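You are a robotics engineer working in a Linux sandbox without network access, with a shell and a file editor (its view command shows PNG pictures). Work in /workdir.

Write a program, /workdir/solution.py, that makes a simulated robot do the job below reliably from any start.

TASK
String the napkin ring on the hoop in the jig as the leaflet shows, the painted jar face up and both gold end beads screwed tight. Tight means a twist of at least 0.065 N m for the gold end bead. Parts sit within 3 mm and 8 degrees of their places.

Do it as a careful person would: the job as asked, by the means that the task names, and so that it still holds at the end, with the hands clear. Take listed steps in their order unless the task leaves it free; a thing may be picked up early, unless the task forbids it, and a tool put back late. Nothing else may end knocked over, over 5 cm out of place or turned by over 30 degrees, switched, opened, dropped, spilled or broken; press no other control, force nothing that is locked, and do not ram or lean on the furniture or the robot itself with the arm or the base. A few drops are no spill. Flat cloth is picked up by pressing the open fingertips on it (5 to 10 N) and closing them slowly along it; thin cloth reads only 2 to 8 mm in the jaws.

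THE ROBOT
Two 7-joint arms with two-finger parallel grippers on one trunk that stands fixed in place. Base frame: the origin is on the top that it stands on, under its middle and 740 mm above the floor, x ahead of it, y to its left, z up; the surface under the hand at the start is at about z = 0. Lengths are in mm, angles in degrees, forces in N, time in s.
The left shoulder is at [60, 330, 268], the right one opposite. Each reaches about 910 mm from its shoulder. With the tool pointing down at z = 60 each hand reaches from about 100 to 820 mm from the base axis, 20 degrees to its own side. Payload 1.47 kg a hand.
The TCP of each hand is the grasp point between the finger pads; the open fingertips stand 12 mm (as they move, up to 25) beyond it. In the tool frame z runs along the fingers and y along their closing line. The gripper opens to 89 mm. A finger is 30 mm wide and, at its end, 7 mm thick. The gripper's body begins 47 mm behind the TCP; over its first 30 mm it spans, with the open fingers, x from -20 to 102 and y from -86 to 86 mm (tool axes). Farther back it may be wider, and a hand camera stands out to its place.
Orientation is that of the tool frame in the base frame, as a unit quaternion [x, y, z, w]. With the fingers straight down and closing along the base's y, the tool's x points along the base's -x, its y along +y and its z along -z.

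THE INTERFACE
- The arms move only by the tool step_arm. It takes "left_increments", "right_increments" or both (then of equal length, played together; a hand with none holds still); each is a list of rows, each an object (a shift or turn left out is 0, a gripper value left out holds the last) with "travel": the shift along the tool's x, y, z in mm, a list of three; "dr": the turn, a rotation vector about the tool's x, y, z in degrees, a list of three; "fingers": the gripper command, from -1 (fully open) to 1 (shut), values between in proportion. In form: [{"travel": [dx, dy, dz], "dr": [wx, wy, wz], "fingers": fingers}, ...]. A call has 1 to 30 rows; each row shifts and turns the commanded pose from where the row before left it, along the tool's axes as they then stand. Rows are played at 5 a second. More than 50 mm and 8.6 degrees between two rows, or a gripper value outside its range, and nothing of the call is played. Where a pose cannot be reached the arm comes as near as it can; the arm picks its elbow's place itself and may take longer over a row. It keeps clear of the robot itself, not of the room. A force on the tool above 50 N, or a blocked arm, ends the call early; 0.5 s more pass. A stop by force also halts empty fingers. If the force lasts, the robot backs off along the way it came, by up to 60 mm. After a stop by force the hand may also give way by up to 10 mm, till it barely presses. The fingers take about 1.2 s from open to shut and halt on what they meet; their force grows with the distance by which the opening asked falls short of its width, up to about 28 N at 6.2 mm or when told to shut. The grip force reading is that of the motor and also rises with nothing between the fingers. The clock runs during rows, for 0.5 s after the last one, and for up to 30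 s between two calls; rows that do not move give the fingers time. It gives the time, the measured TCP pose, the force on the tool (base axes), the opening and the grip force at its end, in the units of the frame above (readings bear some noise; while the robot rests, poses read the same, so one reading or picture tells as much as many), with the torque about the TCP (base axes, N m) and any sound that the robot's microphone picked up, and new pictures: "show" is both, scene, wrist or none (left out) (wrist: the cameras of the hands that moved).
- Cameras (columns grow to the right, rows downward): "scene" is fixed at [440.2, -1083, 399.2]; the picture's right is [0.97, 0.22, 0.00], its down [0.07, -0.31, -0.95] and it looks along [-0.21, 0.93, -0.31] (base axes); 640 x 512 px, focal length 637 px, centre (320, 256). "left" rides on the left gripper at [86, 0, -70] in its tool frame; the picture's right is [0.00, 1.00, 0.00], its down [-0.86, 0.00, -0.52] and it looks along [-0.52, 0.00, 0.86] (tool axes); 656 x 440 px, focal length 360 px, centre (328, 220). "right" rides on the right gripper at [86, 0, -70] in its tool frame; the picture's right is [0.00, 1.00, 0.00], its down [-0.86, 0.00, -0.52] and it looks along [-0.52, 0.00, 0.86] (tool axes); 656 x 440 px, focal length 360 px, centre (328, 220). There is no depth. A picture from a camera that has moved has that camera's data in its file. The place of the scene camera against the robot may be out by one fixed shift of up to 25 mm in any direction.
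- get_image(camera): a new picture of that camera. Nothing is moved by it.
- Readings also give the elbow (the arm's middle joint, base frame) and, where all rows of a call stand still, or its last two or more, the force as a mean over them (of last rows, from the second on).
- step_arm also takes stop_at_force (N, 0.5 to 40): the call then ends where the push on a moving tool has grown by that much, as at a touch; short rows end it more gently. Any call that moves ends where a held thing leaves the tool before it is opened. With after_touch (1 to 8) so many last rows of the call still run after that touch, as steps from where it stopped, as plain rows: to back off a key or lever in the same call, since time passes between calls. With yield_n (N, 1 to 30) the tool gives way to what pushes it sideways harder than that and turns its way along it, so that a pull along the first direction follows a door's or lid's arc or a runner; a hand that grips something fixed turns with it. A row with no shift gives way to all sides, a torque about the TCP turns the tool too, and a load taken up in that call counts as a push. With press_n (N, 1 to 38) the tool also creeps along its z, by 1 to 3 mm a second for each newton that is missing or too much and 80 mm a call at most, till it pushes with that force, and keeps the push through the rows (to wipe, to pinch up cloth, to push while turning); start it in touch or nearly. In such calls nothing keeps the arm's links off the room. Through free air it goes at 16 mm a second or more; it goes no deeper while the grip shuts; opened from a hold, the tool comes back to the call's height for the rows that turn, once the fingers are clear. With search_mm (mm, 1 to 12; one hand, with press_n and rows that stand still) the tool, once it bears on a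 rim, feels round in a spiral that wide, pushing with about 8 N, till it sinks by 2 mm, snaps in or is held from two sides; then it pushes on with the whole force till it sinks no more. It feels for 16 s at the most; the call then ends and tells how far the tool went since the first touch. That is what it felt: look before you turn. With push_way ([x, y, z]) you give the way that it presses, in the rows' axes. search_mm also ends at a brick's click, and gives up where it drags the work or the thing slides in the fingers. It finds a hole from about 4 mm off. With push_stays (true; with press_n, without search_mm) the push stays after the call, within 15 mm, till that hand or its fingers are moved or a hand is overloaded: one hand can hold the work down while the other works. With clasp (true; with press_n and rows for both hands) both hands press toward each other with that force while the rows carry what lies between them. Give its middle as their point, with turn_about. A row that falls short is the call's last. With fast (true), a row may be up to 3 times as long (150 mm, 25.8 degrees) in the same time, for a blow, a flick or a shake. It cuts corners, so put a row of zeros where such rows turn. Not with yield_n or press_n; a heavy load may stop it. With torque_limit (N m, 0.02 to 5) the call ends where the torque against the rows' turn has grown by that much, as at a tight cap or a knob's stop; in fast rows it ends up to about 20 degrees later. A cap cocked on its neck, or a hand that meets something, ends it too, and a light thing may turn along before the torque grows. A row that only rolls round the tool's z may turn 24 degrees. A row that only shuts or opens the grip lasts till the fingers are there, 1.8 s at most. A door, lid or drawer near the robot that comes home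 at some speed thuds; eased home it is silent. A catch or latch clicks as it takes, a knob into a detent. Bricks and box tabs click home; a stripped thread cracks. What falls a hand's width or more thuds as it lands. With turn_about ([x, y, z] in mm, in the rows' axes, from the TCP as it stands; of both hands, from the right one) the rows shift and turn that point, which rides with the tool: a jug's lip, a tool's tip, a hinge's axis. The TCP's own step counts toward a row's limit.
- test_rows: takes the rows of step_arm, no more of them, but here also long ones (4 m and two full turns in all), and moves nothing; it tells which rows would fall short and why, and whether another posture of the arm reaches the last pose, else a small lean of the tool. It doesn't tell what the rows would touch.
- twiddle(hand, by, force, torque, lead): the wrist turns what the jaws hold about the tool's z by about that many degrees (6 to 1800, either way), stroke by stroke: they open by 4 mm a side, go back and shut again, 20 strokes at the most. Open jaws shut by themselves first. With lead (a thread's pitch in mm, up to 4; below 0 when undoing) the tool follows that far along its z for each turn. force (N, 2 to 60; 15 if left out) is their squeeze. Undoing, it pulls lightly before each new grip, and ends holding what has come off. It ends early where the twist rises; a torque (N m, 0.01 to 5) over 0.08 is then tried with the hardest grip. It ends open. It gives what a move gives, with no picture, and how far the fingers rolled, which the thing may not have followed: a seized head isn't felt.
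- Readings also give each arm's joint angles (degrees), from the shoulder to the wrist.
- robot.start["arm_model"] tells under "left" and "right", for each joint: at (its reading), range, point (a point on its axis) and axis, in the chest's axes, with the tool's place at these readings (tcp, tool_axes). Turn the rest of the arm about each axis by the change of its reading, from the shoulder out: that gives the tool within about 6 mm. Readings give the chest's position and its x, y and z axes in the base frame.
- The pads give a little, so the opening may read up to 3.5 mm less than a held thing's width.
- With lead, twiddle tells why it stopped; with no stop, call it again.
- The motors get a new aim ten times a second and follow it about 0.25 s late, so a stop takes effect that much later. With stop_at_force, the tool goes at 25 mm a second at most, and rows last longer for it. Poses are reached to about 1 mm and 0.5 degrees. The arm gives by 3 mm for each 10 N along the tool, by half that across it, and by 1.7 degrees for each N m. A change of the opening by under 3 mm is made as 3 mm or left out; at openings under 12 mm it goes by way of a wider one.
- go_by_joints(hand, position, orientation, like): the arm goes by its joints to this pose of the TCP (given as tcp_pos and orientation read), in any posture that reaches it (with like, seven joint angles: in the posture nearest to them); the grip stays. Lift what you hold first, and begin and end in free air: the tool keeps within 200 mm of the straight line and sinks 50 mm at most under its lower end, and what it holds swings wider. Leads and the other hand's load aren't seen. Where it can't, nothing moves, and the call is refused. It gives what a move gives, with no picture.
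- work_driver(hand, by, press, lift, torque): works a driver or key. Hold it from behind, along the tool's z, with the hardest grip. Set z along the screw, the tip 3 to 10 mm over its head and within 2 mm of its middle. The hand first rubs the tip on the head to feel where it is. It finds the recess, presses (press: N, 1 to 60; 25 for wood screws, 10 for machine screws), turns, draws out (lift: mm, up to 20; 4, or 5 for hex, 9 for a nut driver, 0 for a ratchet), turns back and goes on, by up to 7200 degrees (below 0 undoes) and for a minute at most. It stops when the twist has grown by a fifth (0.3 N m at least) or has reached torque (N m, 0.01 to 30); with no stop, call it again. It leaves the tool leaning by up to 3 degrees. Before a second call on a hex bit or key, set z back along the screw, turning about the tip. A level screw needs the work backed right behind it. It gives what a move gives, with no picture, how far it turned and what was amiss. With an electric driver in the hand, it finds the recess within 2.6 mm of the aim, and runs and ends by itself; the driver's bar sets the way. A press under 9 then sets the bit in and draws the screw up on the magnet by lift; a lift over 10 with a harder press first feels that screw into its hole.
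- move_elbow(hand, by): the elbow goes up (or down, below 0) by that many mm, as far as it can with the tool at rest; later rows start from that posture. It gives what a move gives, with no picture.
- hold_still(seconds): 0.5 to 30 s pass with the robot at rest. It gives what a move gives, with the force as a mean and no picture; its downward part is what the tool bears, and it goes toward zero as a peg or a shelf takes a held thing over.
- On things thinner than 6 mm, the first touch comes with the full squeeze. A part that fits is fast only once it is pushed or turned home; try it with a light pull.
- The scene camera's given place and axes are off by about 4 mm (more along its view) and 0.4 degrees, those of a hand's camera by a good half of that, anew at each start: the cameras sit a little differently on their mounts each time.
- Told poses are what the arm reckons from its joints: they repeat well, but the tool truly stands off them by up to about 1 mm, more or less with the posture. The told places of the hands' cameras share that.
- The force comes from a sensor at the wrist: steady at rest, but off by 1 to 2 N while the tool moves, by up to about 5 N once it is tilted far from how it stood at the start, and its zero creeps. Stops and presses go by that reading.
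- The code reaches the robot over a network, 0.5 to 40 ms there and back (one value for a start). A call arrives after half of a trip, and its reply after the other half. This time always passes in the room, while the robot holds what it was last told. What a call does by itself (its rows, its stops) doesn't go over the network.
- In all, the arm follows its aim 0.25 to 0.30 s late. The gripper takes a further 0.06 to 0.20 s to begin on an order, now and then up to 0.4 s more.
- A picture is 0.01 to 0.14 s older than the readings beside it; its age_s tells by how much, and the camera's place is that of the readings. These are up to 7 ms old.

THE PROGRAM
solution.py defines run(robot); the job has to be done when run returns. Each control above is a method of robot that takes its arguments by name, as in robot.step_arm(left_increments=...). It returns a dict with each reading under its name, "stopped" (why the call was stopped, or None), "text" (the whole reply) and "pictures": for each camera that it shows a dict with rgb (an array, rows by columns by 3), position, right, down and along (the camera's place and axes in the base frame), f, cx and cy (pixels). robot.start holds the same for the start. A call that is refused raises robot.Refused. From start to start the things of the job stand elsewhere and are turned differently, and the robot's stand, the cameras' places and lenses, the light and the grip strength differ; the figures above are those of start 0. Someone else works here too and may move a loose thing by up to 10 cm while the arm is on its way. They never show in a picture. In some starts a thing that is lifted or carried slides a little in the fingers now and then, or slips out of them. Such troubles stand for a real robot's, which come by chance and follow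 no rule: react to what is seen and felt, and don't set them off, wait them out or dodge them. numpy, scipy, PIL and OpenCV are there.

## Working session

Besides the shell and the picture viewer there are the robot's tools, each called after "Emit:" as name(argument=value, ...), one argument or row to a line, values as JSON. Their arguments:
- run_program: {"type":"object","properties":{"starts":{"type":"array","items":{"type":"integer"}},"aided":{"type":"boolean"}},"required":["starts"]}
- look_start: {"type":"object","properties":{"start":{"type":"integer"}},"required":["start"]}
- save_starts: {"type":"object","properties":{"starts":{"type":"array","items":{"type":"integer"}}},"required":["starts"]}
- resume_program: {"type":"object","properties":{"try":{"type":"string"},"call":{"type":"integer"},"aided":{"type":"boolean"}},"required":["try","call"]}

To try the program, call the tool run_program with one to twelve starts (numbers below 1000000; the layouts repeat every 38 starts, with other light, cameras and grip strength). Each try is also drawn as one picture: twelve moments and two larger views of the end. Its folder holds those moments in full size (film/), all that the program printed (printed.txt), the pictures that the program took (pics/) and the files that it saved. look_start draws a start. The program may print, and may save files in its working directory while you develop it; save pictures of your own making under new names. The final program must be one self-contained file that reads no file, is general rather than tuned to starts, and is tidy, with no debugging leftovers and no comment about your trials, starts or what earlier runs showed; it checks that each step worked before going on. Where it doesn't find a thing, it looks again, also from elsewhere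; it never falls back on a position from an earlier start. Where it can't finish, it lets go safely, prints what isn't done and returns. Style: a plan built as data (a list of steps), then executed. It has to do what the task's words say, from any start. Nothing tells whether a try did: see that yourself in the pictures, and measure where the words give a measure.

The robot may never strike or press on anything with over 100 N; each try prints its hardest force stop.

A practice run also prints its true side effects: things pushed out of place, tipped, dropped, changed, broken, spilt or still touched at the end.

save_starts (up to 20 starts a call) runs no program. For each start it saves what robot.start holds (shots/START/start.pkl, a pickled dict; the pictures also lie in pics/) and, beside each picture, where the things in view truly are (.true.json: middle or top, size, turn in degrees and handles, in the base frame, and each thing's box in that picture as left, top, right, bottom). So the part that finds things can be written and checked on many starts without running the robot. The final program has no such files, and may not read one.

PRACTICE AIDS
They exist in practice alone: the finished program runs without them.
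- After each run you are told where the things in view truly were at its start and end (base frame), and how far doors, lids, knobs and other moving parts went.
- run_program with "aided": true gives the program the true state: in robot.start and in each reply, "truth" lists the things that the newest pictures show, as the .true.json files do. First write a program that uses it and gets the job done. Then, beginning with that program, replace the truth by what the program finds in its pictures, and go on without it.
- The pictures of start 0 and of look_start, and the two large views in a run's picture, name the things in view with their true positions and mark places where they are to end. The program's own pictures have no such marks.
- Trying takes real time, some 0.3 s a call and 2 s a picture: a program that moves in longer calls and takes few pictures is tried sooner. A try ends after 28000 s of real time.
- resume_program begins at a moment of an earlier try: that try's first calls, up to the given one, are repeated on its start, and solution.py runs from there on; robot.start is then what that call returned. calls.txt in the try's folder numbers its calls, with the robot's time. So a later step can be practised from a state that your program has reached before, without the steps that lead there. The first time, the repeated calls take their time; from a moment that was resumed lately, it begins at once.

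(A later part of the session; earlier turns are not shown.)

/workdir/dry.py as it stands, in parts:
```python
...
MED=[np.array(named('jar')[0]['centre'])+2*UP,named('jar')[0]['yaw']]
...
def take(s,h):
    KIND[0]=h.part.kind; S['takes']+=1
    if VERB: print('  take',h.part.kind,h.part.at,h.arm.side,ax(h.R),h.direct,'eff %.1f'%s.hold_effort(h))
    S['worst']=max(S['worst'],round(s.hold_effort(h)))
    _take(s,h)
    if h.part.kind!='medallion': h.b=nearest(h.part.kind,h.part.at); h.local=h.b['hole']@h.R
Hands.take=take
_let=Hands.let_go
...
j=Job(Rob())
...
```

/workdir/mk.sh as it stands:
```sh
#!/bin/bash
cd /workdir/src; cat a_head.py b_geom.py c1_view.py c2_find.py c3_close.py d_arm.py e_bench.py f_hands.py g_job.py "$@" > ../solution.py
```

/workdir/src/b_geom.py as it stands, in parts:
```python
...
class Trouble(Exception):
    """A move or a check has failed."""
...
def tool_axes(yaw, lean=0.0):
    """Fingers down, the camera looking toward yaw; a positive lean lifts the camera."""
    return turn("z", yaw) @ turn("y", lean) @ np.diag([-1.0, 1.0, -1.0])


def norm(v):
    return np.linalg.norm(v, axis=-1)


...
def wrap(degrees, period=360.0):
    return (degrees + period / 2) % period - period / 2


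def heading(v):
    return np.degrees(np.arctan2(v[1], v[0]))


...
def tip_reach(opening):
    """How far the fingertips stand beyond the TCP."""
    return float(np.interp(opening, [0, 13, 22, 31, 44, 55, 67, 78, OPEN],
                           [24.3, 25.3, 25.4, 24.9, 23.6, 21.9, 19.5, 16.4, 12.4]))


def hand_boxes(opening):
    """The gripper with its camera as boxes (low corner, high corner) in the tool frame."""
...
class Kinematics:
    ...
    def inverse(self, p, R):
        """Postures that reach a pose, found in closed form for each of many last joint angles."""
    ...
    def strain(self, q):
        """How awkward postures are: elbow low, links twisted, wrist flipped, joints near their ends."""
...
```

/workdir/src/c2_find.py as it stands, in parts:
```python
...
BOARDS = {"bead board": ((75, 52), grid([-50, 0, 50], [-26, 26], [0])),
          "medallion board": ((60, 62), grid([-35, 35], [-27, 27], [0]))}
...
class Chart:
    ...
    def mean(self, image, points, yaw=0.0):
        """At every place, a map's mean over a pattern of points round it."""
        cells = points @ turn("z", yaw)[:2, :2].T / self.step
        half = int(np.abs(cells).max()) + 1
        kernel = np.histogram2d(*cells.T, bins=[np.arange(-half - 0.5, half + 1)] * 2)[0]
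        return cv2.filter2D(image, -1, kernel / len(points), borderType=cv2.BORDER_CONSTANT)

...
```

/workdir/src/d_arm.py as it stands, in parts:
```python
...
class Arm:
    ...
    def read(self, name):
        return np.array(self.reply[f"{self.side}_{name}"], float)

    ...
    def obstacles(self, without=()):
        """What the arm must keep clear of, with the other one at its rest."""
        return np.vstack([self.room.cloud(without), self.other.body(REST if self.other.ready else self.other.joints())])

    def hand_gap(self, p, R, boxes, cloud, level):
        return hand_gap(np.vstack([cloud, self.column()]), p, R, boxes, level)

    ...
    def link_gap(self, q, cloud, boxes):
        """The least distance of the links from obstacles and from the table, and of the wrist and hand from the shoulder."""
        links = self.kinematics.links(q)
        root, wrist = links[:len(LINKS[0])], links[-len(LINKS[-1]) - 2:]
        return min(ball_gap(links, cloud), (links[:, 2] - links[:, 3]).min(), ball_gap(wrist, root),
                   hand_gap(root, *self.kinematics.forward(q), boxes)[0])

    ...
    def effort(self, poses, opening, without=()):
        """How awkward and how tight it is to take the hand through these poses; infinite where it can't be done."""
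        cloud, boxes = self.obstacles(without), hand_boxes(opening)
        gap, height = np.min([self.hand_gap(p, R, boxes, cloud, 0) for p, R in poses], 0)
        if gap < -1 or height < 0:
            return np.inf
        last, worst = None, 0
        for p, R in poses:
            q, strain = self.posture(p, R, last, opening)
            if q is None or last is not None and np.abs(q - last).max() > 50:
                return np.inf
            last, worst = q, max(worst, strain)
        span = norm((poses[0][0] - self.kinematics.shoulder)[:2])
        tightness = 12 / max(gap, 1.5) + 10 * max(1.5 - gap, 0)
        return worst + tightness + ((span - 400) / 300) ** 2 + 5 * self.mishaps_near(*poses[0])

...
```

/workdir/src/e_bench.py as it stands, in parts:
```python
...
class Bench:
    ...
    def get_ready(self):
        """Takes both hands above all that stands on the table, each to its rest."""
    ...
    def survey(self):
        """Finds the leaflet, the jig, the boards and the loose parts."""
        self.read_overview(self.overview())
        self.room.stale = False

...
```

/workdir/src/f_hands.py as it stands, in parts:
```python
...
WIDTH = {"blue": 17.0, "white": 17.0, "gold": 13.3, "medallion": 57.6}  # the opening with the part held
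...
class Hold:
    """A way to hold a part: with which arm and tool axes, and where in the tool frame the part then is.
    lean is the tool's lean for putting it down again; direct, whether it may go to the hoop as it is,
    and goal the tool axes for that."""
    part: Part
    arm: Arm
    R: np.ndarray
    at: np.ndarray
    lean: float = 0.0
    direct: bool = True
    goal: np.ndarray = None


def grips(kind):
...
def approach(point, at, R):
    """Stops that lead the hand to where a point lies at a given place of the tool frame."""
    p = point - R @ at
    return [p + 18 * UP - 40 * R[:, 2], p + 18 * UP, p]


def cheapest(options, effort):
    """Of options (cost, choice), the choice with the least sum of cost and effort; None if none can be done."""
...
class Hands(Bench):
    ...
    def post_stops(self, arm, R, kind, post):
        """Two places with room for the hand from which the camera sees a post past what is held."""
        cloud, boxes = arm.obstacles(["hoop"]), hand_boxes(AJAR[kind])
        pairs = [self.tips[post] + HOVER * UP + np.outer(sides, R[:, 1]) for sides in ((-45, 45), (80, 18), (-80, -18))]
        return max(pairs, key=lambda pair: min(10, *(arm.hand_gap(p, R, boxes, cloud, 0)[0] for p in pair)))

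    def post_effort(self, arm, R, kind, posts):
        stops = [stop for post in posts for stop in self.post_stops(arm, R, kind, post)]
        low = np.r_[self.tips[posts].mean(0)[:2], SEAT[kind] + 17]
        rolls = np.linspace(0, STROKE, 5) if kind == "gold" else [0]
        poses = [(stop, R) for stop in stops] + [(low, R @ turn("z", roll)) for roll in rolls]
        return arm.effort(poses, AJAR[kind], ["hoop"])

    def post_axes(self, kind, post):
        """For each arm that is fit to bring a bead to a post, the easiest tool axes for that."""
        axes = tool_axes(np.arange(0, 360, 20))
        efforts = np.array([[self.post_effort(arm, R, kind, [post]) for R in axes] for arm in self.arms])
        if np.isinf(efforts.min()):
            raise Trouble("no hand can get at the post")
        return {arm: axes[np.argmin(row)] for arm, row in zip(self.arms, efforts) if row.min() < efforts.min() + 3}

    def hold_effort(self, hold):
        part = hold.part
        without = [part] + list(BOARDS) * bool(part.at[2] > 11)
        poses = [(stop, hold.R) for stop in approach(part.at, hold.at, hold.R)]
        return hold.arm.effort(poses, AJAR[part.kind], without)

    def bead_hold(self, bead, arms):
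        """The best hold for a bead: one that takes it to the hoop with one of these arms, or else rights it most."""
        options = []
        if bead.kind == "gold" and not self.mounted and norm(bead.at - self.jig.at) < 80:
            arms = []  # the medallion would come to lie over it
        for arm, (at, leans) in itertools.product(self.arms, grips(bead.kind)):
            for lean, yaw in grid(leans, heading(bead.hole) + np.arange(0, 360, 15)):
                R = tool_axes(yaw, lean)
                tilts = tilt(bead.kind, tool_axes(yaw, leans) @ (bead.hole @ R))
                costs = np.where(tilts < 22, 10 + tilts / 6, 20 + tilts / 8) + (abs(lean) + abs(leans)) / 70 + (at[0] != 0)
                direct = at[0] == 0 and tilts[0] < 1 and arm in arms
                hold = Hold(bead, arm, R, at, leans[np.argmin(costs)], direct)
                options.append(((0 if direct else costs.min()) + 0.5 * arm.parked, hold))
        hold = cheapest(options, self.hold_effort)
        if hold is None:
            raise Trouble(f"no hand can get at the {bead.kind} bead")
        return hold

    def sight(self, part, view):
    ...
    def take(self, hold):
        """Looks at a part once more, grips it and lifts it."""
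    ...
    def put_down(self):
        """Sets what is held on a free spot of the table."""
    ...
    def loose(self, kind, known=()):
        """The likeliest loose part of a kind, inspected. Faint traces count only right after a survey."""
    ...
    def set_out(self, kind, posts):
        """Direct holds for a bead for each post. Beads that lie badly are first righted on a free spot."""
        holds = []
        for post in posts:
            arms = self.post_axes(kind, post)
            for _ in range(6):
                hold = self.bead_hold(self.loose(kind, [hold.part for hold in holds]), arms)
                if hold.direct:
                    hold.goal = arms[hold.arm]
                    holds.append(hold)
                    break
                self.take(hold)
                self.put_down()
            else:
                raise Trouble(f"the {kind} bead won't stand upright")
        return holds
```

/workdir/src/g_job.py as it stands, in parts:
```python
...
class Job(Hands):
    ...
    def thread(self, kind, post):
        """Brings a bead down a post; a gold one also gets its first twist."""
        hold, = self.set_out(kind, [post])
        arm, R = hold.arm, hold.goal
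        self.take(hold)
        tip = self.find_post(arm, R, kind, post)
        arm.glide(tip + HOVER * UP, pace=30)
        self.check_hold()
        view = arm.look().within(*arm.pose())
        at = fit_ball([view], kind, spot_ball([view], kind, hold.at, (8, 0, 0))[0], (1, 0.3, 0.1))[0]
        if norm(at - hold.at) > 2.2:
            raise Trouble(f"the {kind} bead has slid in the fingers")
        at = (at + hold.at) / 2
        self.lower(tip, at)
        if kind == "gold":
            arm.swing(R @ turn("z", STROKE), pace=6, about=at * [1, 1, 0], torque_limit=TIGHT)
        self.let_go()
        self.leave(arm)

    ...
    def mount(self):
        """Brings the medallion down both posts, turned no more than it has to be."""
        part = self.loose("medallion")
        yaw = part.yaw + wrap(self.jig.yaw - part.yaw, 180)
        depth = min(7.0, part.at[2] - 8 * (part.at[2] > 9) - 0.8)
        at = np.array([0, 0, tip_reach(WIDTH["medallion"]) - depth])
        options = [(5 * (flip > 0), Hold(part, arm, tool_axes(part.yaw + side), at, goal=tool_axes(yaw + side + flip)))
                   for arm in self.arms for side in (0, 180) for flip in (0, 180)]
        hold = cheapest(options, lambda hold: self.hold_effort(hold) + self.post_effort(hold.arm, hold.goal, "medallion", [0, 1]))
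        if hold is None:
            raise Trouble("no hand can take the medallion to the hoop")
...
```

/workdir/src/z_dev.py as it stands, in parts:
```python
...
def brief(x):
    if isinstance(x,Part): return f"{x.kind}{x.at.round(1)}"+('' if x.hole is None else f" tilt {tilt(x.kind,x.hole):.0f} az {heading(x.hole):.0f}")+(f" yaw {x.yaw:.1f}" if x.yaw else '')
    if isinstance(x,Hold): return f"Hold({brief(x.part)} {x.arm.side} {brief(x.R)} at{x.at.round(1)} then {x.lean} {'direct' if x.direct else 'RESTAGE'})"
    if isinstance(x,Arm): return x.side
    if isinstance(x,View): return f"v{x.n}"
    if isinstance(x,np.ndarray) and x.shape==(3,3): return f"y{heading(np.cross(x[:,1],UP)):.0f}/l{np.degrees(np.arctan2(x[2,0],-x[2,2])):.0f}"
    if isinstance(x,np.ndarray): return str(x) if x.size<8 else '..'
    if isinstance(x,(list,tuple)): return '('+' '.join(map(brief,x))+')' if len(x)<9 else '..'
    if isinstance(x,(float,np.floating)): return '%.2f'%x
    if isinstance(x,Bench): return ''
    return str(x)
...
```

```bash
cd /workdir && cat src/c1_view.py src/c2_find.py src/c3_close.py
```

```text
# ---------------------------------------------------------------- pictures

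CAMERA_AT = np.array([86.0, 0.0, -70.0])
CAMERA_TILT = 31.27
CAMERA_AXES = np.array([[0.0, 1, 0], [-1, 0, 0], [0, 0, 1]]) @ turn("y", CAMERA_TILT)
TABLE_HUE = np.array([-0.14, 0.11])


def sample(image, uv):
    """An image's values at pixel places of any shape; NaN outside it."""
    rows = np.float32(uv - 0.5).reshape(-1, uv.shape[-2], 2)
    values = cv2.remap(image, rows, None, cv2.INTER_LINEAR, borderValue=(np.nan,) * 4)
    return values.reshape(uv.shape[:-1] + image.shape[2:])


class View:
    """A picture with its camera. Its tones are brightness and two hues, as logarithms relative to the table."""

    def __init__(self, picture, at, axes, table=None):
        self.at, self.axes, self.f = at, axes, picture["f"]
        self.middle = np.array([picture["cx"], picture["cy"]])
        self.rgb = np.float32(picture["rgb"])
        r, g, b = np.log(self.rgb + 6).transpose(2, 0, 1)
        tones = np.dstack([0.3 * r + 0.55 * g + 0.15 * b, r - g, b - g])
        self.table = self.table_tone(tones, table)
        self.tones = np.float32(tones - self.table)

    @staticmethod
    def table_tone(tones, known):
        few = cv2.blur(tones, (5, 5))[::4, ::4].reshape(-1, 3)
        hue = TABLE_HUE if known is None else known[1:]
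        for spread in (0.2, 0.12, 0.07) if known is None else (0.1, 0.06):
            like = few[(norm(few[:, 1:] - hue) < spread) & (few[:, 0] > 4.1)]
            if len(like) < 600:
                return np.r_[4.9, TABLE_HUE] if known is None else known
            hue = np.median(like[:, 1:], 0)
        return np.r_[np.percentile(like[:, 0], 60), hue]

    def project(self, points):
        local = (points - self.at) @ self.axes.T
        depth = local[..., 2:]
        return np.where(depth > 20, self.middle + self.f * local[..., :2] / np.maximum(depth, 20), -1e4)

    def at_points(self, points, image=None):
        return sample(self.tones if image is None else image, self.project(points))

    def way_to(self, point):
        return unit(point - self.at)

    def within(self, p, R):
        """The same view, with its camera given in another frame."""
        view = copy.copy(self)
        view.at, view.axes = (self.at - p) @ R, self.axes @ R
        return view

    def facing(self, point):
        """Two unit vectors square to the line of sight to a point."""
        way = self.way_to(point)
        right = unit(np.cross(self.axes[1], way))
        return np.array([right, np.cross(way, right)])

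    def hide(self, corners):
        """Blanks the convex body with these corners."""
        uv = self.project(corners)
        uv = np.int32(np.round(uv[uv[:, 0] > -1e4]))
        if len(uv):
            covered = cv2.fillConvexPoly(np.zeros(self.rgb.shape[:2], np.uint8), cv2.convexHull(uv), 1) > 0
            self.tones[covered] = self.rgb[covered] = np.nan


def find_edges(image, uv, normals, reach, rising=False):
    """How far along each normal the nearest strong edge lies (pixels), and how strong it is."""
    steps = np.arange(-reach - 2, reach + 2.01, 0.25)
    profile = sample(image, uv[:, None] + steps[:, None] * normals[:, None]).reshape(len(uv), len(steps), -1)
    slope = ndimage.gaussian_filter1d(profile, 2.5, axis=1, order=1, truncate=3)[:, 7:-7] * 4
    slope = np.nan_to_num(slope[..., 0] if rising else norm(slope))
    steps, rows = steps[7:-7], np.arange(len(uv))
    peak = 1 + np.argmax((slope * np.exp(-0.4 * (steps / reach) ** 2))[:, 1:-1], 1)
    before, top, after = slope[rows, peak - 1], slope[rows, peak], slope[rows, peak + 1]
    shift = np.clip(0.5 * (before - after) / np.minimum(before - 2 * top + after, -1e-9), -2, 2)
    return steps[peak] + 0.25 * shift, np.where(np.isnan(profile).any((1, 2)), 0, top)


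def fit_outline(outline, images, guess, spread, reaches, weak, rising=False):
    """Fits an outline to the edges in images. outline(x) gives, for each image, the pixel places of
    its points and of points a little further along it. Returns x and the share of points on an edge."""
    x, guess, spread = (np.array(a, float) for a in (guess, guess, spread))
    for reach in reaches:
        targets, normals, weights = [], [], []
        for image, (uv, further) in zip(images, outline(x)):
            normal = unit(further - uv) @ [[0, -1], [1, 0]]
            offset, strength = find_edges(image, uv, normal, reach, rising)
            targets.append(uv + offset[:, None] * normal)
            normals.append(normal)
            weights.append(np.clip(strength / weak - 1, 0, 1))
        targets, normals, weights = map(np.concatenate, (targets, normals, weights))

        def misses(x):
            return np.sum((np.vstack([uv for uv, _ in outline(x)]) - targets) * normals, 1)

        miss = misses(x)
        slopes = np.column_stack([(misses(x + step) - miss) / step.sum() for step in np.diag(spread) * 0.01])
        change = np.zeros(len(x))
        for width in np.geomspace(reach, 0.15 * reach + 0.2, 8):
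            weighted = slopes.T * weights / (1 + ((miss + slopes @ change) / width) ** 2) ** 2
            change = -np.linalg.solve(weighted @ slopes + np.diag(spread ** -2.0),
                                      weighted @ miss + (x - guess) / spread ** 2)
        x = x + change
    return x, np.mean((np.abs(misses(x)) < 0.9) & (weights > 0))


class Mount:
    """How the camera truly sits on the hand, found from where the open fingers show in its pictures."""

    EDGES = np.array([[[15, -52.29, 2], [15, -52.22, 9.5]],
                      [[15, -50.5, 11.05], [15, -47, 11.05]],
                      [[11, -44.4, 10.7], [-10, -44.4, 10.6]],
                      [[-14.06, -44.4, 6], [-14.02, -44.4, -12]]], float)

    def __init__(self):
        self.at, self.axes, self.table, self.known = CAMERA_AT, CAMERA_AXES, None, False

    @staticmethod
    def placed(x):
        return CAMERA_AT + x[:3], CAMERA_AXES @ Rotation.from_rotvec(x[3:], degrees=True).as_matrix()

    def calibrate(self, pictures):
        edges = np.vstack([self.EDGES, self.EDGES[:, ::-1] * [1, -1, 1]])
        points = np.vstack([np.linspace(a, b, 12) for a, b in edges])
        further = points + np.repeat(unit(edges[:, 1] - edges[:, 0]), 12, 0)
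        camera = View(pictures[0], CAMERA_AT, CAMERA_AXES)

        def outline(x):
            camera.at, camera.axes = self.placed(x)
            return [(camera.project(points), camera.project(further))] * len(pictures)

        images = [np.float32(picture["rgb"]).mean(2) for picture in pictures]
        darkest = ndimage.gaussian_filter(np.minimum(np.mean(images, 0), 90), 1.5)
        spread = np.array([3, 3, 3, 0.05, 0.05, 0.2])
        shifts = grid(*[np.arange(-6, 6.1, 1.0)] * 3)
        scores = []
        for shift in shifts:
            uv, ahead = outline(np.r_[shift, 0, 0, 0])[0]
            out = 2.5 * unit(ahead - uv) @ [[0, -1], [1, 0]]
            scores.append(np.nansum(sample(darkest, uv + out) - sample(darkest, uv - out)))
        guess = np.r_[shifts[np.argmax(scores)], 0, 0, 0]
        x, share = fit_outline(outline, images, guess, spread, (4, 2, 1.5), 4.0, rising=True)
        self.at, self.axes = self.placed(x)
        self.known = share > 0.6
        return self.known

    def view(self, picture, p, R, opening):
        view = View(picture, p + R @ self.at, self.axes @ R.T, self.table)
        self.table = view.table
        for low, high in hand_boxes(opening)[-6:]:
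            view.hide(p + grid(*zip(low - 0.4, high + 0.4)) @ R.T)
        return view



# ---------------------------------------------------------------- finding things from above

# Mean and spread of each material's tones.
TONES = {"table": ((-0.1, 0.0, 0.0), (0.45, 0.045, 0.045)),
         "floor": ((-0.2, 0.60, -0.45), (0.6, 0.15, 0.15)),
         "wood": ((-0.05, 0.33, -0.43), (0.3, 0.06, 0.07)),
         "jig": ((-0.58, 0.35, -0.30), (0.2, 0.06, 0.06)),
         "brass": ((0.15, 0.25, -0.65), (0.4, 0.10, 0.20)),
         "ink": ((-0.15, 0.08, 0.22), (0.3, 0.06, 0.16)),
         "white": ((0.28, 0.16, -0.16), (0.18, 0.05, 0.045)),
         "blue": ((-0.52, 0.07, 0.09), (0.2, 0.045, 0.05)),
         "gold": ((-0.22, 0.31, -0.88), (0.3, 0.08, 0.22)),
         "pink": ((-0.2, 0.70, 0.10), (0.25, 0.10, 0.08))}
RADIUS = {"blue": 9.0, "white": 9.0, "pink": 9.0, "gold": 7.0}
AREA = np.array([[-60.0, -660.0], [980.0, 660.0]])
POSTS = np.array([[-35.0, 0.0, 81.0], [35.0, 0.0, 81.0]])
STAND = np.array([[x, y, z] for x in (-210, 210) for y, z in ((-96.5, 0), (96.5, 0), (38.5, 265))], float)
BOARDS = {"bead board": ((75, 52), grid([-50, 0, 50], [-26, 26], [0])),
          "medallion board": ((60, 62), grid([-35, 35], [-27, 27], [0]))}


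def likeness(tones, *kinds, slack=(1, 1, 1)):
    """From 0 to 1: how well tones match the best of these materials."""
    misses = [(tones - np.float32(mean)) ** 2 @ np.float32(np.multiply(spread, slack) ** -2)
              for mean, spread in map(TONES.get, kinds)]
    return np.nan_to_num(np.exp(-0.2 * np.min(misses, 0)))


def patch(x, y, hollow=(0, 0)):
    """Points that fill a rectangle, given by its half sides, but for a hollow in its middle."""
    points = grid(np.arange(1 - x, x, 2), np.arange(1 - y, y, 2))
    return points[(np.abs(points) > hollow).any(1)]


def disc(radius, hollow=0.0):
    points = grid(*[np.arange(-int(radius), radius + 0.1)] * 2)
    return points[(norm(points) <= radius) & (norm(points) >= hollow)]


class Chart:
    """Maps of the table top, merged from several views."""

    def __init__(self, views, step, area=AREA):
        self.views, self.step, self.corner = views, step, area[0]
        xs, ys = (np.arange(low, high, step) for low, high in area.T)
        self.points = grid(xs, ys, [0]).reshape(len(xs), len(ys), 3)
        self.layers = {}

    def tones(self, z):
        """What the views show at height z, on average."""
        if z not in self.layers:
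            shown = np.array([view.at_points(self.points + z * UP) for view in self.views])
            count = np.float32(np.sum(~np.isnan(shown), 0))
            self.layers[z] = np.nansum(shown, 0) / np.where(count > 0, count, np.nan)
        return self.layers[z]

    def map(self, z, *kinds):
        return likeness(self.tones(z), *kinds)

    def solid(self, z):
        """Where no view sees through height z to the table or the floor."""
        shown = np.array([view.at_points(self.points + z * UP) for view in self.views])
        return (1 - likeness(shown, "table", "floor").max(0)) * ~np.isnan(shown[..., 0]).all(0)

    def mean(self, image, points, yaw=0.0):
        """At every place, a map's mean over a pattern of points round it."""
        cells = points @ turn("z", yaw)[:2, :2].T / self.step
        half = int(np.abs(cells).max()) + 1
        kernel = np.histogram2d(*cells.T, bins=[np.arange(-half - 0.5, half + 1)] * 2)[0]
        return cv2.filter2D(image, -1, kernel / len(points), borderType=cv2.BORDER_CONSTANT)

    def peak(self, score):
        return self.points[np.unravel_index(np.argmax(score), score.shape)].copy(), score.max()

    def match(self, parts, yaws):
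        """The place and turn at which a thing's parts (map, points, weight) fit best, and how well."""
        def best(yaw):
            at, score = self.peak(sum(weight * self.mean(image, points, yaw) for image, points, weight in parts))
            return Frame(at, yaw), score

        coarse = max(map(best, yaws), key=lambda found: found[1])[0].yaw
        return max(map(best, coarse + np.linspace(-0.6, 0.6, 7) * (yaws[1] - yaws[0])), key=lambda found: found[1])

    def inside(self, frame, x, y):
        return (np.abs(frame.local(self.points)[..., :2]) < [x, y]).all(-1)


def find_stand(views):
    chart = Chart(views, 5.0)
    low, high = chart.solid(0), chart.solid(240)
    rim = patch(230, 116, (212, 98))
    return chart.match([(low, patch(210, 96), 1), (low, patch(210, 10) - [0, 86], 0.5),
                        (low, rim[rim[:, 1] < 0], -1), (high, patch(205, 6) + [0, 30], 0.5)], np.arange(0, 360, 6))


def find_jig(chart):
    dark, brass = chart.map(28, "jig"), chart.map(2, "brass")
    plates = np.vstack([patch(8, 11) + [x, 0] for x in (-61, 61)])
    return chart.match([(dark, patch(49, 18), 1), (dark, patch(65, 34, (55, 24)), -1), (brass, plates, 0.7)],
                       np.arange(0, 180, 6))


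def fit_board(views, board, x, y):
    """A board's place, made exact by its outline: the foot of the sides that face a camera, the top of the others."""
    out = np.repeat(ring(4), 12, 0)
    along = np.cross(UP, out)
    points = (out + along * np.tile(np.linspace(-0.9, 0.9, 12), 4)[:, None]) * [x, y, 0]

    def outline(place):
        frame, outlines = Frame(np.r_[place[:2], 0], place[2]), []
        for view in views:
            edge = points + np.outer(np.sum(out * (frame.local(view.at) - points), 1) < 0, 8 * UP)
            outlines.append((view.project(frame.place(edge)), view.project(frame.place(edge + along))))
        return outlines

    place, _ = fit_outline(outline, [view.rgb for view in views], np.r_[board.at[:2], board.yaw], (4, 4, 4), (5, 3, 2), 4)
    return Frame(np.r_[place[:2], 0], place[2])


def find_boards(chart):
    wood, table, found = chart.map(8, "wood"), chart.map(8, "table"), {}
    while len(found) < len(BOARDS):
        fits = {name: chart.match([(wood, patch(x, y), 0.5), (wood - table, patch(x, y, (x - 8, y - 8)), 0.25),
                                   (table - wood, patch(x + 8, y + 8, (x, y)), 0.25)], np.arange(0, 180, 6))
                for name, ((x, y), _) in BOARDS.items() if name not in found}
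        name = max(fits, key=lambda name: fits[name][1])
        found[name] = fits[name]
        wood = np.where(chart.inside(fits[name][0], *BOARDS[name][0]), 0, wood)
    return found


def find_table(chart):
    """A map of how far inside the table's edges each place lies, and points of its bare top well inside them."""
    bare = chart.mean(chart.map(0, "table"), disc(15)) > 0.5
    labels, _ = ndimage.label(bare)
    top = np.argwhere(labels == 1 + np.argmax(np.bincount(labels.ravel())[1:]))
    inside = cv2.fillConvexPoly(np.zeros(bare.shape, np.uint8), cv2.convexHull(np.int32(top[:, ::-1])), 1)
    depth = ndimage.distance_transform_edt(np.pad(inside, 1))[1:-1, 1:-1] * chart.step
    return depth, chart.points[::9, ::9][((depth > 100) & ndimage.binary_erosion(bare, iterations=12))[::9, ::9]]


def find_medallion(chart):
    eyelets = np.vstack([disc(7) + [x, 0] for x in (-35, 35)])
    fits = []
    for z in (24, 13, 4):
        white, ink = chart.map(z, "white"), chart.map(z, "ink")
        gold = likeness(chart.tones(z), "gold", slack=(3, 2, 1)) - chart.map(z, "wood", "table")
        frame, score = chart.match([(ink, disc(14), 1), (white, disc(25, 20), 1), (white + ink, disc(38, 31), -1),
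                                    (gold, eyelets, 0.5)], np.arange(0, 180, 10))
        fits.append((Frame(frame.at + z * UP, frame.yaw), score))
    return max(fits, key=lambda found: found[1])


def find_beads(chart, kind, taken):
    """Likely places of beads of a kind, with their scores, best first; none within the mask taken."""
    radius, heights, scores = RADIUS[kind], (7, 15, 22), []
    around = [disc(3.5) + way[:2] * (radius + 7) for way in ring(8)]
    for z in heights:
        tones = chart.tones(z)
        like = likeness(cv2.GaussianBlur(tones, (3, 3), 1), kind)
        alike, ground = (np.sort([chart.mean(image, side) for side in around], 0)
                         for image in (like, likeness(tones, "table", "wood")))
        scores.append((chart.mean(like, disc(radius - 2)) - alike[-2]) * np.clip(2 * ground[3:6].mean(0), 0, 1))
    score, found = np.where(taken, 0, np.max(scores, 0)), []
    while score.max() > 0.1 and len(found) < 5:
        at, value = chart.peak(score)
        here = norm(chart.points - at)
        found.append((at + heights[np.argmax(np.array(scores)[:, here == 0])] * UP, value))
        score[here < 1.7 * radius] = 0
    return found


# ---------------------------------------------------------------- measuring things from near by

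WAYS = all_ways(1500)
SHADE = (4, 1.6, 1.6)
MARKS = {"blue": 8.8, "white": 7.4, "gold": 5.1}  # how far from a bead's middle its pattern or its hole shows
CLEAR_BALL = {"blue": 0.45, "white": 0.7, "gold": 0.7}  # the least scores at which a bead counts as seen
CLEAR_HOLE = {"blue": 0.1, "white": 0.2, "gold": 0.3}
EYELETS = POSTS * [1, 1, 0]
THICKNESS = 4.2


def ball_map(view, kind, guess):
    """For a square facing the camera round a guess, half a mm a cell: how well a bead's colour and rim show there."""
    radius, steps = RADIUS[kind], np.arange(-32, 32.1, 0.5)
    square = guess + grid(steps, steps).reshape(len(steps), -1, 2) @ view.facing(guess)
    cells = grid(steps, steps)[:, ::-1].reshape(len(steps), -1, 2) * 2 + len(steps) / 2
    rgb = cv2.GaussianBlur(view.at_points(square, view.rgb), (3, 3), 0.7)
    like = likeness(cv2.GaussianBlur(view.at_points(square), (11, 11), 2.5), kind, slack=SHADE)
    colour = rim = 0
    for way in ring(40)[:, :2] * 2:
        inner, outer, beyond = (sample(rgb, cells + way * (radius + r)) for r in (-0.7, 0.7, 2.1))
        rim += np.nan_to_num(np.tanh(norm(outer - inner) / 30) - 0.7 * np.tanh(norm(beyond - outer) / 30))
        colour += np.nan_to_num(sample(like, cells + way * radius * 0.6) - sample(like, cells + way * (radius + 3)))
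    return np.float32(0.7 * colour + rim) / 40


def spot_ball(views, kind, guess, reach):
    """Where, within reach of a guess, the views best show a bead of this kind, and how clearly (1 is clear enough)."""
    maps, best = [ball_map(view, kind, guess) for view in views], guess
    for span in (np.array(reach), np.minimum(reach, 1.5)):
        places = best + grid(*[np.linspace(-r, r, 2 * int(np.clip(r, 5, 15)) + 1) for r in span])
        shown = 0
        for view, image in zip(views, maps):
            sight = places - view.at
            flat = sight * (norm(guess - view.at) / (sight @ view.way_to(guess)))[:, None] @ view.facing(guess).T
            shown += np.nan_to_num(sample(image, flat[:, ::-1] * 2 + len(image) / 2)) / len(views)
        index = np.argmax(shown - 0.003 * norm(places - guess))
        best = places[index]
    return best, shown[index] / CLEAR_BALL[kind]


def fit_ball(views, kind, guess, spread):
    """A bead's middle from its outline in the views, and the share of the outline that shows."""
    circle = ring(48)[:, :2]

    def outline(at):
        rims = [view.project(at + RADIUS[kind] * circle @ view.facing(at)) for view in views]
        return [(rim, np.roll(rim, -1, 0) - np.roll(rim, 1, 0) + rim) for rim in rims]

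    return fit_outline(outline, [view.rgb for view in views], guess, spread, (2, 1.5), 2.5)


def surface(view, kind, at):
    """A bead's brightness, less its slow changes, in each of WAYS, and how squarely the view shows each."""
    way = view.way_to(at)
    centre = fit_ball([view], kind, spot_ball([view], kind, at, (2, 2, 2))[0], (1, 1, 1))[0]
    centre -= way * ((centre - at) @ way)
    light = view.at_points(centre + MARKS[kind] * WAYS)[:, 0]
    weight = np.clip((WAYS @ -way - 0.3) / 0.3, 0, 1) * ~np.isnan(light)
    light = np.nan_to_num(light)
    light = np.minimum(light, np.percentile(light[weight > 0], 50 if kind == "gold" else 90))
    near = np.exp(7 * (WAYS @ WAYS.T)) * weight
    return light - near @ light / near.sum(1), weight


def find_hole(surfaces, kind):
    """The way that a bead's hole opens, and how clearly it shows: as a dark spot, or as the blue lattice's axis."""
    cosines = np.clip(WAYS @ WAYS.T, -1, 1)
    light, weight = sum(a * b for a, b in surfaces), sum(b for _, b in surfaces)
    if kind == "blue":
        east = unit(np.cross(UP, WAYS))
        around = np.exp(5j * np.arctan2(np.cross(WAYS, east) @ WAYS.T, east @ WAYS.T))
        across, band = 6.3 * np.arcsin(cosines), np.abs(cosines) < 0.93
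        waves = [(band * np.cos(n * across) * around ** n) @ light / weight.sum() for n in (1, 2)]
        spins = np.exp(2j * np.pi * np.arange(24) / 24)
        score = -np.real(np.outer(waves[0], spins) + np.outer(waves[1], spins ** 2)).min(1)
    else:
        cap = (cosines if kind == "gold" else np.abs(cosines)) > np.cos(1.5 / MARKS[kind])
        score = -(cap @ light) / (cap @ weight + 0.5 * cap.sum(1) / (1 + (kind != "gold")))
    return WAYS[np.argmax(score)], score.max() / CLEAR_HOLE[kind]


def spot_post(views, guess, low):
    """Where the views best show a post's tip, judged by its stretch above the height low, and how clearly."""
    stretch = np.outer(np.linspace(low, 79, 10) - guess[2], UP)
    images = [np.dstack([cv2.GaussianBlur(view.rgb, (3, 3), 0.6), view.tones[..., 2]]) for view in views]
    best = guess
    for steps in (np.arange(-6, 6.1, 0.3), np.arange(-0.5, 0.51, 0.05)):
        places, score = best + grid(steps, steps, [0]), 0
        for view, image in zip(views, images):
            side = unit(np.cross(UP, view.way_to(guess)))
            shown = {s: view.at_points(places[:, None] + stretch + s * side, image)
                     for s in (-2.7, -1.9, -1.1, 1.1, 1.9, 2.7)}
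            for way in (-1, 1):
                inner, outer, beyond = (shown[way * s] for s in (1.1, 1.9, 2.7))
                edge = np.tanh(norm((outer - inner)[..., :3]) / 40) - 0.7 * np.tanh(norm((beyond - outer)[..., :3]) / 40)
                brass = np.tanh(3 * (outer - inner)[..., 3])
                score += np.nan_to_num(edge + brass).mean(1) / (4 * len(views))
        index = np.argmax(score - 0.004 * norm(places - guess) ** 2)
        best = places[index]
    return best, score[index]


def placed(x):
    """The point and the axes that six numbers stand for: x, y, z, roll, pitch, yaw."""
    return x[:3], turn("z", x[5]) @ turn("y", x[4]) @ turn("x", x[3])


def medallion_outline(views, x):
    """Where the painted face and the eyelets show when the middle of the medallion's top is placed at x."""
    at, axes = placed(x)
    face, arc = ring(48), ring(24)[ring(24)[:, 0] > -0.6]
    points = np.vstack([face * [25.45, 27.45, 0], EYELETS[0] - 7.25 * arc, EYELETS[1] + 7.25 * arc])
    out = np.vstack([face, -arc, arc])
    along, outlines = 0.3 * np.cross(UP, out), []
    for view in views:
        wall = (np.sum(out * ((view.at - at) @ axes - points), 1) > 0) & (np.arange(len(out)) >= len(face))
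        edge = points - np.outer(wall, THICKNESS * UP)
        outlines.append((view.project(at + edge @ axes.T), view.project(at + (edge + along) @ axes.T)))
    return outlines


def fit_medallion(views, guess, spread, changes):
    """The medallion's place as six numbers, tried from a guess with each change, and the share of its outline."""
    def fit(start, reaches):
        return fit_outline(lambda x: medallion_outline(views, x), [view.rgb for view in views],
                           start, spread, reaches, 2.5)

    best, _ = max((fit(guess + change, (7, 4, 2)) for change in changes), key=lambda found: found[1])
    return fit(best, (2, 1.5))
```

```bash
cd /workdir && ./mk.sh z_dev.py && cat ld2.py && python tab.py 11 2>/dev/null | head -30; timeout 300 python dry.py 11 v | tail -30
```

```text
import pickle,glob,os,sys,warnings
exec(''.join(open('/workdir/src/'+f).read() for f in ('a_head.py','b_geom.py','c1_view.py','c2_find.py','c3_close.py','d_arm.py','e_bench.py','f_hands.py','g_job.py')))
import dv
np.set_printoptions(suppress=True,linewidth=200,precision=2)
def entries(run): return pickle.load(open(f'/workdir/runs/{run}/log.pkl','rb'))
def mkview(e):
    m=Mount(); m.at,m.axes,m.table=e['mount']; pic=dict(e['pic']); pic['rgb']=cv2.imdecode(pic['rgb'],1)
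    v=m.view(pic,*e['pose'],e['opening']); v.e=e; v.raw=pic['rgb']; return v
def groups(run,pred=lambda tag:tag!='survey'):
    G={}
    for e in entries(run):
        if pred(e['tag']): G.setdefault(e['tag'],[]).append(e)
    return G
def face(v,c,half=13,n=130):
    a=(np.arange(n)-(n-1)/2)/n*2*half
    P=c+grid(a,a)[:,::-1].reshape(n,n,2)@v.facing(c)
    return np.uint8(np.clip(np.nan_to_num(cv2.remap(np.float32(v.raw),np.float32(v.project(P)-0.5),None,cv2.INTER_CUBIC)),0,255))
def true_hole(t): return -UP if not t['tilt'] else None
class Fake:
    def __init__(s,st): s.start=st
def offline(run,first=0):
    E=entries(run); j=Job(Fake(pickle.load(open('/workdir/shots/0/start.pkl','rb'))))
    for arm in j.arms:
        arm.ready=arm.parked=True; arm.reply=dict(arm.reply); put(arm,REST)
    n=first
    while n<len(E) and E[n]['tag'].startswith('survey'): n+=1
    j.read_overview([mkview(e) for e in E[first:n]]); j.room.stale=False
    return j,E
def put(arm,q,w=88.8):
    p,R=arm.kinematics.forward(q); arm.aim=(p,R)
    arm.reply.update({f'{arm.side}_joint angles':q,f'{arm.side}_gripper_width':w,f'{arm.side}_tcp_pos':p,f'{arm.side}_orientation':Rotation.from_matrix(R).as_quat()})
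def ax(R): return None if R is None else f"y{heading(np.cross(R[:,1],UP)):.0f}/l{np.degrees(np.arctan2(R[2,0],-R[2,2])):.0f}"
== 11 L [462.1, -20.8, 276.1] R [67.6, -730.8, 318.0] cam [ 683.7 -991.9  432.5]
  bead board 138,-160,12 y-34; blue 32,-203,8 y-57; blue 87,4,8 y-74; brass hoop 237,-279,46 y-45; gold end 249,-447,6 y87; gold end 284,-406,6 y-47 t129; jar medallion 405,-373,22 y-63; leaflet 439,-65,133 y-28; pink 152,-138,22 y-34; pink 164,-209,22 y-34; white 108,-164,16 y59 t114; white 194,-166,22 y-34
  take gold [ 249.  -447.     5.4] right y165/l-12 False eff 1.4
  noway there is no clear way for the arm right [148. 145.  56.] y40/l-24 [100.  14. -19. 138. -45.  15. -96.] -> [ 33. 150.  94.] y-0/l-37 [-14. -43. 115. 118.   4.  51. -78.]
  take gold [ 284.  -406.     6.4] right y118/l-5 False eff 2.1
  take gold [460.  186.    6.4] right y164/l-5 False eff 1.1
  take blue [  32. -203.    8.] left y-75/l0 True eff 5.2
  take blue [87.  4.  8.] left y60/l60 False eff 3.3
  noway there is no clear way for the arm left [ 98. -60.  75.] y100/l-37 [ 81.  27.   2. 108.   1.  82.   3.] -> [111.  45.  66.] y60/l60 [ 44.  38. -18. 166. -82. -72. -24.]
thread a blue bead on the second post: there is no clear way for the arm
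  take blue [87.  4.  8.] left y-60/l60 False eff 3.6
  take blue [496. 330.   8.] left y-180/l0 True eff 0.3
  take white [ 108.  -164.    16.4] left y134/l0 False eff 2.1
  take white [496.  330.    8.4] left y-45/l-5 False eff 0.3
  take white [496. 330.   8.] left y-180/l0 True eff 0.3
  take white [ 194. -166.   22.] left y60/l0 True eff 1.3
lay the medallion over both posts: no hand can take the medallion to the hoop
lay the medallion over both posts: no hand can take the medallion to the hoop
lay the medallion over both posts: no hand can take the medallion to the hoop
lay the medallion over both posts: no hand can take the medallion to the hoop
lay the medallion over both posts: no hand can take the medallion to the hoop
lay the medallion over both posts: no hand can take the medallion to the hoop
lay the medallion over both posts: no hand can take the medallion to the hoop
lay the medallion over both posts: no hand can take the medallion to the hoop
lay the medallion over both posts: no hand can take the medallion to the hoop
lay the medallion over both posts: no hand can take the medallion to the hoop
lay the medallion over both posts: no hand can take the medallion to the hoop
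lay the medallion over both posts: no hand can take the medallion to the hoop
11 FAIL lay the medallion over both posts 52s via0=44 route_s=37 legs=428 pics=110 via1=45 takes=11 worst=5 via2=10 noway=2 via3=6 post left=6   
```

View /workdir/shots/11/pics/000_scene.png

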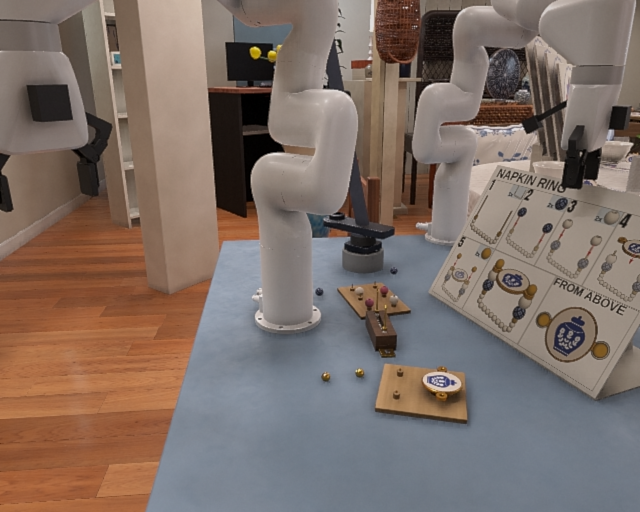

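```bash
cd /workdir && cat t_i.py; cat > t_j.py <<'EOF'
import sys
src=open('dry.py').read().split("import io,contextlib")[0]
exec(src)
j.get_ready(); j.survey()
part=[p for p in j.parts if p.kind=='medallion'][0]
at=np.array([0,0,tip_reach(57.6)-7])
yaw = part.yaw + wrap(j.jig.yaw - part.yaw, 180)
for arm in j.arms:
    for side in (0,180):
        h=Hold(part,arm,tool_axes(part.yaw+side),at)
        R=tool_axes(yaw+side)
        print(arm.side,side,'hold %.1f'%j.hold_effort(h),'post %.1f'%j.post_effort(arm,R,'medallion',[0,1]))
        for p in approach(part.at,at,h.R)+[s for k in (0,1) for s in j.post_stops(arm,R,'medallion',k)]+[np.r_[j.tips.mean(0)[:2],92]]:
            RR=h.R if norm(p[:2]-part.at[:2])<5 else R
            Q=arm.kinematics.inverse(p,RR); s=arm.kinematics.strain(Q) if len(Q) else [np.inf]
            q=Q[np.argmin(s)] if len(Q) else None
            print('    ',p.round(),len(Q),'%.1f'%min(s),None if q is None else q.round(),None if q is None else round(arm.link_gap(q,arm.obstacles(),hand_boxes(74))),np.round(arm.hand_gap(p,RR,hand_boxes(74),arm.obstacles([part,'hoop']+list(BOARDS)),0)))
EOF
python t_j.py 11
```

```text
import sys; sys.argv=['x',sys.argv[1]]
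src=open('dry.py').read(); exec(src[:src.index('import io,')])
j.get_ready(); j.survey(); print(j.arms[1].kinematics.forward(REST)[0])
for a in j.arms:
  for kind in ('blue','gold'):
    for post in (0,1): print(a.side,kind,post,' '.join('%3.0f'%min(99,j.post_effort(a,tool_axes(y),kind,[post])) for y in range(0,360,20)))
  print(a.side,'med',['%3.0f'%j.post_effort(a,tool_axes(j.jig.yaw+y),'medallion',[0,1]) for y in (0,180)])
if N==18:
  b=[p for p in j.parts if norm(p.at-[252,-192,6])<5][0]; b.hole=-UP; j.note(b)
  for y in (15,30,45,60,210,225):
    for at,lean in ((grips('gold')[1][0],-5),(grips('gold')[1][0],8),(grips('gold')[2][0],-12)):
      R=tool_axes(y,lean); p=b.at-R@at
      g={n if isinstance(n,str) else n.kind:hand_gap(c,p,R,hand_boxes(25))[0] for n,c in j.room.things.items() if n is not b}; n=min(g,key=g.get)
      print(y,lean,n,round(g[n],1),[round(j.hold_effort(Hold(b,a,R,at)),1) for a in j.arms],end=' | ')
    print()
left 0 hold inf post 1.9
     [ 405. -373.   96.] 0 inf None None [40. 79.]
     [ 405. -373.   56.] 0 inf None None [26. 39.]
     [ 405. -373.   38.] 0 inf None None [18. 21.]
     [ 269. -198.  139.] 39 0.7 [  44.   26.   28.  101.  -15.   57. -147.] 40 [ 40. 121.]
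     [ 225. -242.  139.] 39 0.5 [  58.   30.   20.   93.  -11.   59. -144.] 40 [ 29. 121.]
     [ 318. -247.  139.] 34 0.9 [  54.   37.   16.   81.  -11.   64. -153.] 40 [ 40. 121.]
     [ 274. -291.  139.] 39 0.7 [  64.   43.   11.   71.   -8.   67. -150.] 40 [ 37. 121.]
     [ 237. -279.   92.] 34 0.5 [  62.   41.   17.   83.  -13.   58. -144.] 29 [19. 74.]
left 180 hold inf post 1.0
     [ 405. -373.   96.] 0 inf None None [40. 79.]
     [ 405. -373.   56.] 0 inf None None [26. 39.]
     [ 405. -373.   38.] 0 inf None None [18. 21.]
     [ 269. -198.  139.] 57 0.0 [ 67.  24.   2. 101.  -1.  56.  24.] 40 [ 40. 121.]
     [ 225. -242.  139.] 60 0.0 [71. 29.  3. 93. -2. 58. 30.] 40 [ 29. 121.]
     [ 318. -247.  139.] 61 0.0 [66. 36.  0. 81. -0. 63. 21.] 40 [ 40. 121.]
     [ 274. -291.  139.] 62 0.0 [69. 42.  3. 71. -2. 67. 27.] 40 [ 37. 121.]
     [ 237. -279.   92.] 50 0.0 [72. 40.  3. 83. -2. 57. 30.] 29 [19. 74.]
right 0 hold inf post inf
     [ 405. -373.   96.] 146 0.0 [  -2.  -10.   -5.  152.   -1.   38. -123.] 40 [40. 79.]
     [ 405. -373.   56.] 146 0.0 [   6.   -3.  -13.  154.   -2.   29. -123.] 40 [26. 39.]
     [ 405. -373.   38.] 146 0.5 [ -72.    1.   64.  154.   -2.   26. -123.] 40 [18. 21.]
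     [ 269. -198.  139.] 170 0.1 [  33.  -41.   -1.  167.   -1.   54. -102.] 40 [ 40. 121.]
     [ 225. -242.  139.] 174 1.5 [  27.  -62.    2.  176.    1.   66. -108.] 40 [ 31. 121.]
     [ 230. -336.  139.] 143 3.3 [  19.  -73.  -24.  177.  -23.   76. -117.] 36 [ 30. 121.]
     [ 294. -272.  139.] 160 0.2 [  15.  -43.   -2.  168.   -1.   55. -120.] 40 [ 40. 121.]
     [ 237. -279.   92.] 120 7.6 [ -52.  -24.   53.  157. -150.  -42.   21.] 5 [35. 74.]
right 180 hold inf post 9.7
     [ 405. -373.   96.] 138 0.0 [ -2. -10.  -5. 152.  -1.  38.  57.] 40 [40. 79.]
     [ 405. -373.   56.] 136 0.0 [  6.  -3. -13. 154.  -2.  29.  57.] 40 [26. 39.]
     [ 405. -373.   38.] 136 0.5 [-72.   1.  64. 154.  -2.  26.  57.] 40 [18. 21.]
     [ 269. -198.  139.] 158 0.1 [ 33. -41.  -1. 167.  -1.  54.  78.] 40 [ 40. 121.]
     [ 225. -242.  139.] 158 1.5 [ 27. -62.   2. 176.   1.  66.  72.] 40 [ 31. 121.]
     [ 294. -272.  139.] 154 0.2 [ 15. -43.  -2. 168.  -1.  55.  60.] 40 [ 40. 121.]
     [ 230. -336.  139.] 143 3.2 [-22. -73.  23. 177.  22.  76.  24.] 40 [ 36. 121.]
     [ 237. -279.   92.] 107 7.6 [ 85. -25. -54. 157. 150. -42. -78.] 40 [35. 74.]
```

```bash
cd /workdir && cp -r src /tmp/src_v3 && python - <<'EOF'
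import re
def sub(path,a,b):
    s=open(path).read(); assert s.count(a)==1,(path,a,s.count(a)); open(path,'w').write(s.replace(a,b))
sub('src/d_arm.py','''last is not None and np.abs(q - last).max() > 50:''','''last is not None and np.abs(q - last)[[1, 3, 4, 5, 6]].max() > 50:''')
f='src/f_hands.py'
sub(f,'''    lean is the tool's lean for putting it down again; direct, whether it may go to the hoop as it is,
    and goal the tool axes for that."""''','''    goal is the tool's axes at the hoop; with none, the part is to be set down again, with the tool at lean."""''')
sub(f,'''    lean: float = 0.0
    direct: bool = True
    goal: np.ndarray = None
''','''    goal: np.ndarray = None
    lean: float = 0.0
''')
sub(f,'''    def bead_hold(self, bead, arms):
        """The best hold for a bead: one that takes it to the hoop with one of these arms, or else rights it most."""
        options = []
        if bead.kind == "gold" and not self.mounted and norm(bead.at - self.jig.at) < 80:
            arms = []  # the medallion would come to lie over it
''','''    def bead_holds(self, bead, post):
        """Holds for a bead, with their costs: those that take it to a post first, then those that right it most."""
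        goals, options = self.post_axes(bead.kind, post), []
        if bead.kind == "gold" and not self.mounted and norm(bead.at - self.jig.at) < 80:
            goals = {}  # the medallion would come to lie over it
''')
sub(f,'''                direct = at[0] == 0 and tilts[0] < 1 and arm in arms
                hold = Hold(bead, arm, R, at, leans[np.argmin(costs)], direct)
                options.append(((0 if direct else costs.min()) + 0.5 * arm.parked, hold))
        hold = cheapest(options, self.hold_effort)
        if hold is None:
            raise Trouble(f"no hand can get at the {bead.kind} bead")
        return hold
''','''                goal = goals.get(arm) if at[0] == 0 and tilts[0] < 1 else None
                options.append(((costs.min() if goal is None else 0) + 0.5 * arm.parked,
                                Hold(bead, arm, R, at, goal, leans[np.argmin(costs)])))
        return options

    def medallion_holds(self, part):
        """Holds for the medallion, with their costs: those that take it to the hoop, then those that only lift it."""
        depth = min(7.0, part.at[2] - 8 * (part.at[2] > 9) - 0.8)
        at, options = np.array([0, 0, tip_reach(WIDTH["medallion"]) - depth]), []
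        for arm, side, flip in itertools.product(self.arms, (0, 180), (0, 180)):
            goal = tool_axes(part.yaw + wrap(self.jig.yaw - part.yaw, 180) + side + flip)
            options.append((self.post_effort(arm, goal, "medallion", [0, 1]) + flip / 60,
                            Hold(part, arm, tool_axes(part.yaw + side), at, goal)))
        least = min(cost for cost, _ in options)
        return options + [(least + 7, Hold(part, hold.arm, hold.R, at)) for _, hold in options[::2]]
''')
sub(f,'''        """Direct holds for a bead for each post. Beads that lie badly are first righted on a free spot."""
        holds = []
        for post in posts:
            arms = self.post_axes(kind, post)
            for _ in range(6):
                hold = self.bead_hold(self.loose(kind, [hold.part for hold in holds]), arms)
                if hold.direct:
                    hold.goal = arms[hold.arm]
                    holds.append(hold)
                    break
                self.take(hold)
                self.put_down()
            else:
                raise Trouble(f"the {kind} bead won't stand upright")
        return holds''','''        """For each post, a hold that takes a part there. Parts that lie badly are first moved to a free spot."""
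        holds = []
        for post in posts:
            for _ in range(6):
                part = self.loose(kind, [hold.part for hold in holds])
                options = self.medallion_holds(part) if kind == "medallion" else self.bead_holds(part, post)
                hold = cheapest(options, self.hold_effort)
                if hold is None:
                    self.room.stale = True
                    raise Trouble(f"no hand can get at the {kind} part")
                if hold.goal is not None:
                    holds.append(hold)
                    break
                self.take(hold)
                self.put_down()
            else:
                raise Trouble(f"the {kind} part won't lie as it has to")
        return holds''')
s=open('src/g_job.py').read()
a=s.index('        part = self.loose("medallion")'); b=s.index('        arm, R = hold.arm, hold.goal\n        self.take(hold)\n        tips')
s=s[:a]+'        hold, = self.set_out("medallion", [0])\n'+s[b:]
open('src/g_job.py','w').write(s)
sub('src/z_dev.py',"'direct' if x.direct else 'RESTAGE'","'direct' if x.goal is not None else 'RESTAGE'")
sub('dry.py',"h.direct","h.goal is not None")
sub('dry.py','''    if h.part.kind!='medallion':
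        h.b['at']=p''','''    if h.part.kind=='medallion': MED[:]=[np.r_[(p+R@h.at)[:2],4.2],heading(R[:,0])]
    else:
        h.b['at']=p''')
EOF
timeout 300 python dry.py 11 v | tail -12
```

```text
thread a blue bead on the second post: there is no clear way for the arm
  take blue [87.  4.  8.] left y-60/l60 False eff 3.6
  take blue [496. 330.   8.] left y-180/l0 True eff 0.3
  take white [ 108.  -164.    16.4] left y134/l0 False eff 2.1
  take white [496.  330.    8.4] left y-45/l-5 False eff 0.3
  take white [496. 330.   8.] left y-180/l0 True eff 0.3
  take white [ 194. -166.   22.] left y60/l0 True eff 1.3
  take medallion [ 405. -373.   24.] right y-63/l0 False eff 1.4
  take medallion [316.  258.    4.2] left y-180/l0 True eff 1.0
  take gold [442.  204.    5.4] left y-180/l0 True eff 0.3
  take gold [154.  150.    5.4] right y-180/l0 True eff 0.5
11 ok 72s via0=41 route_s=50 legs=428 pics=117 via1=44 takes=15 worst=5 via2=12 noway=2 via3=6 post left=6 post right=25   
```

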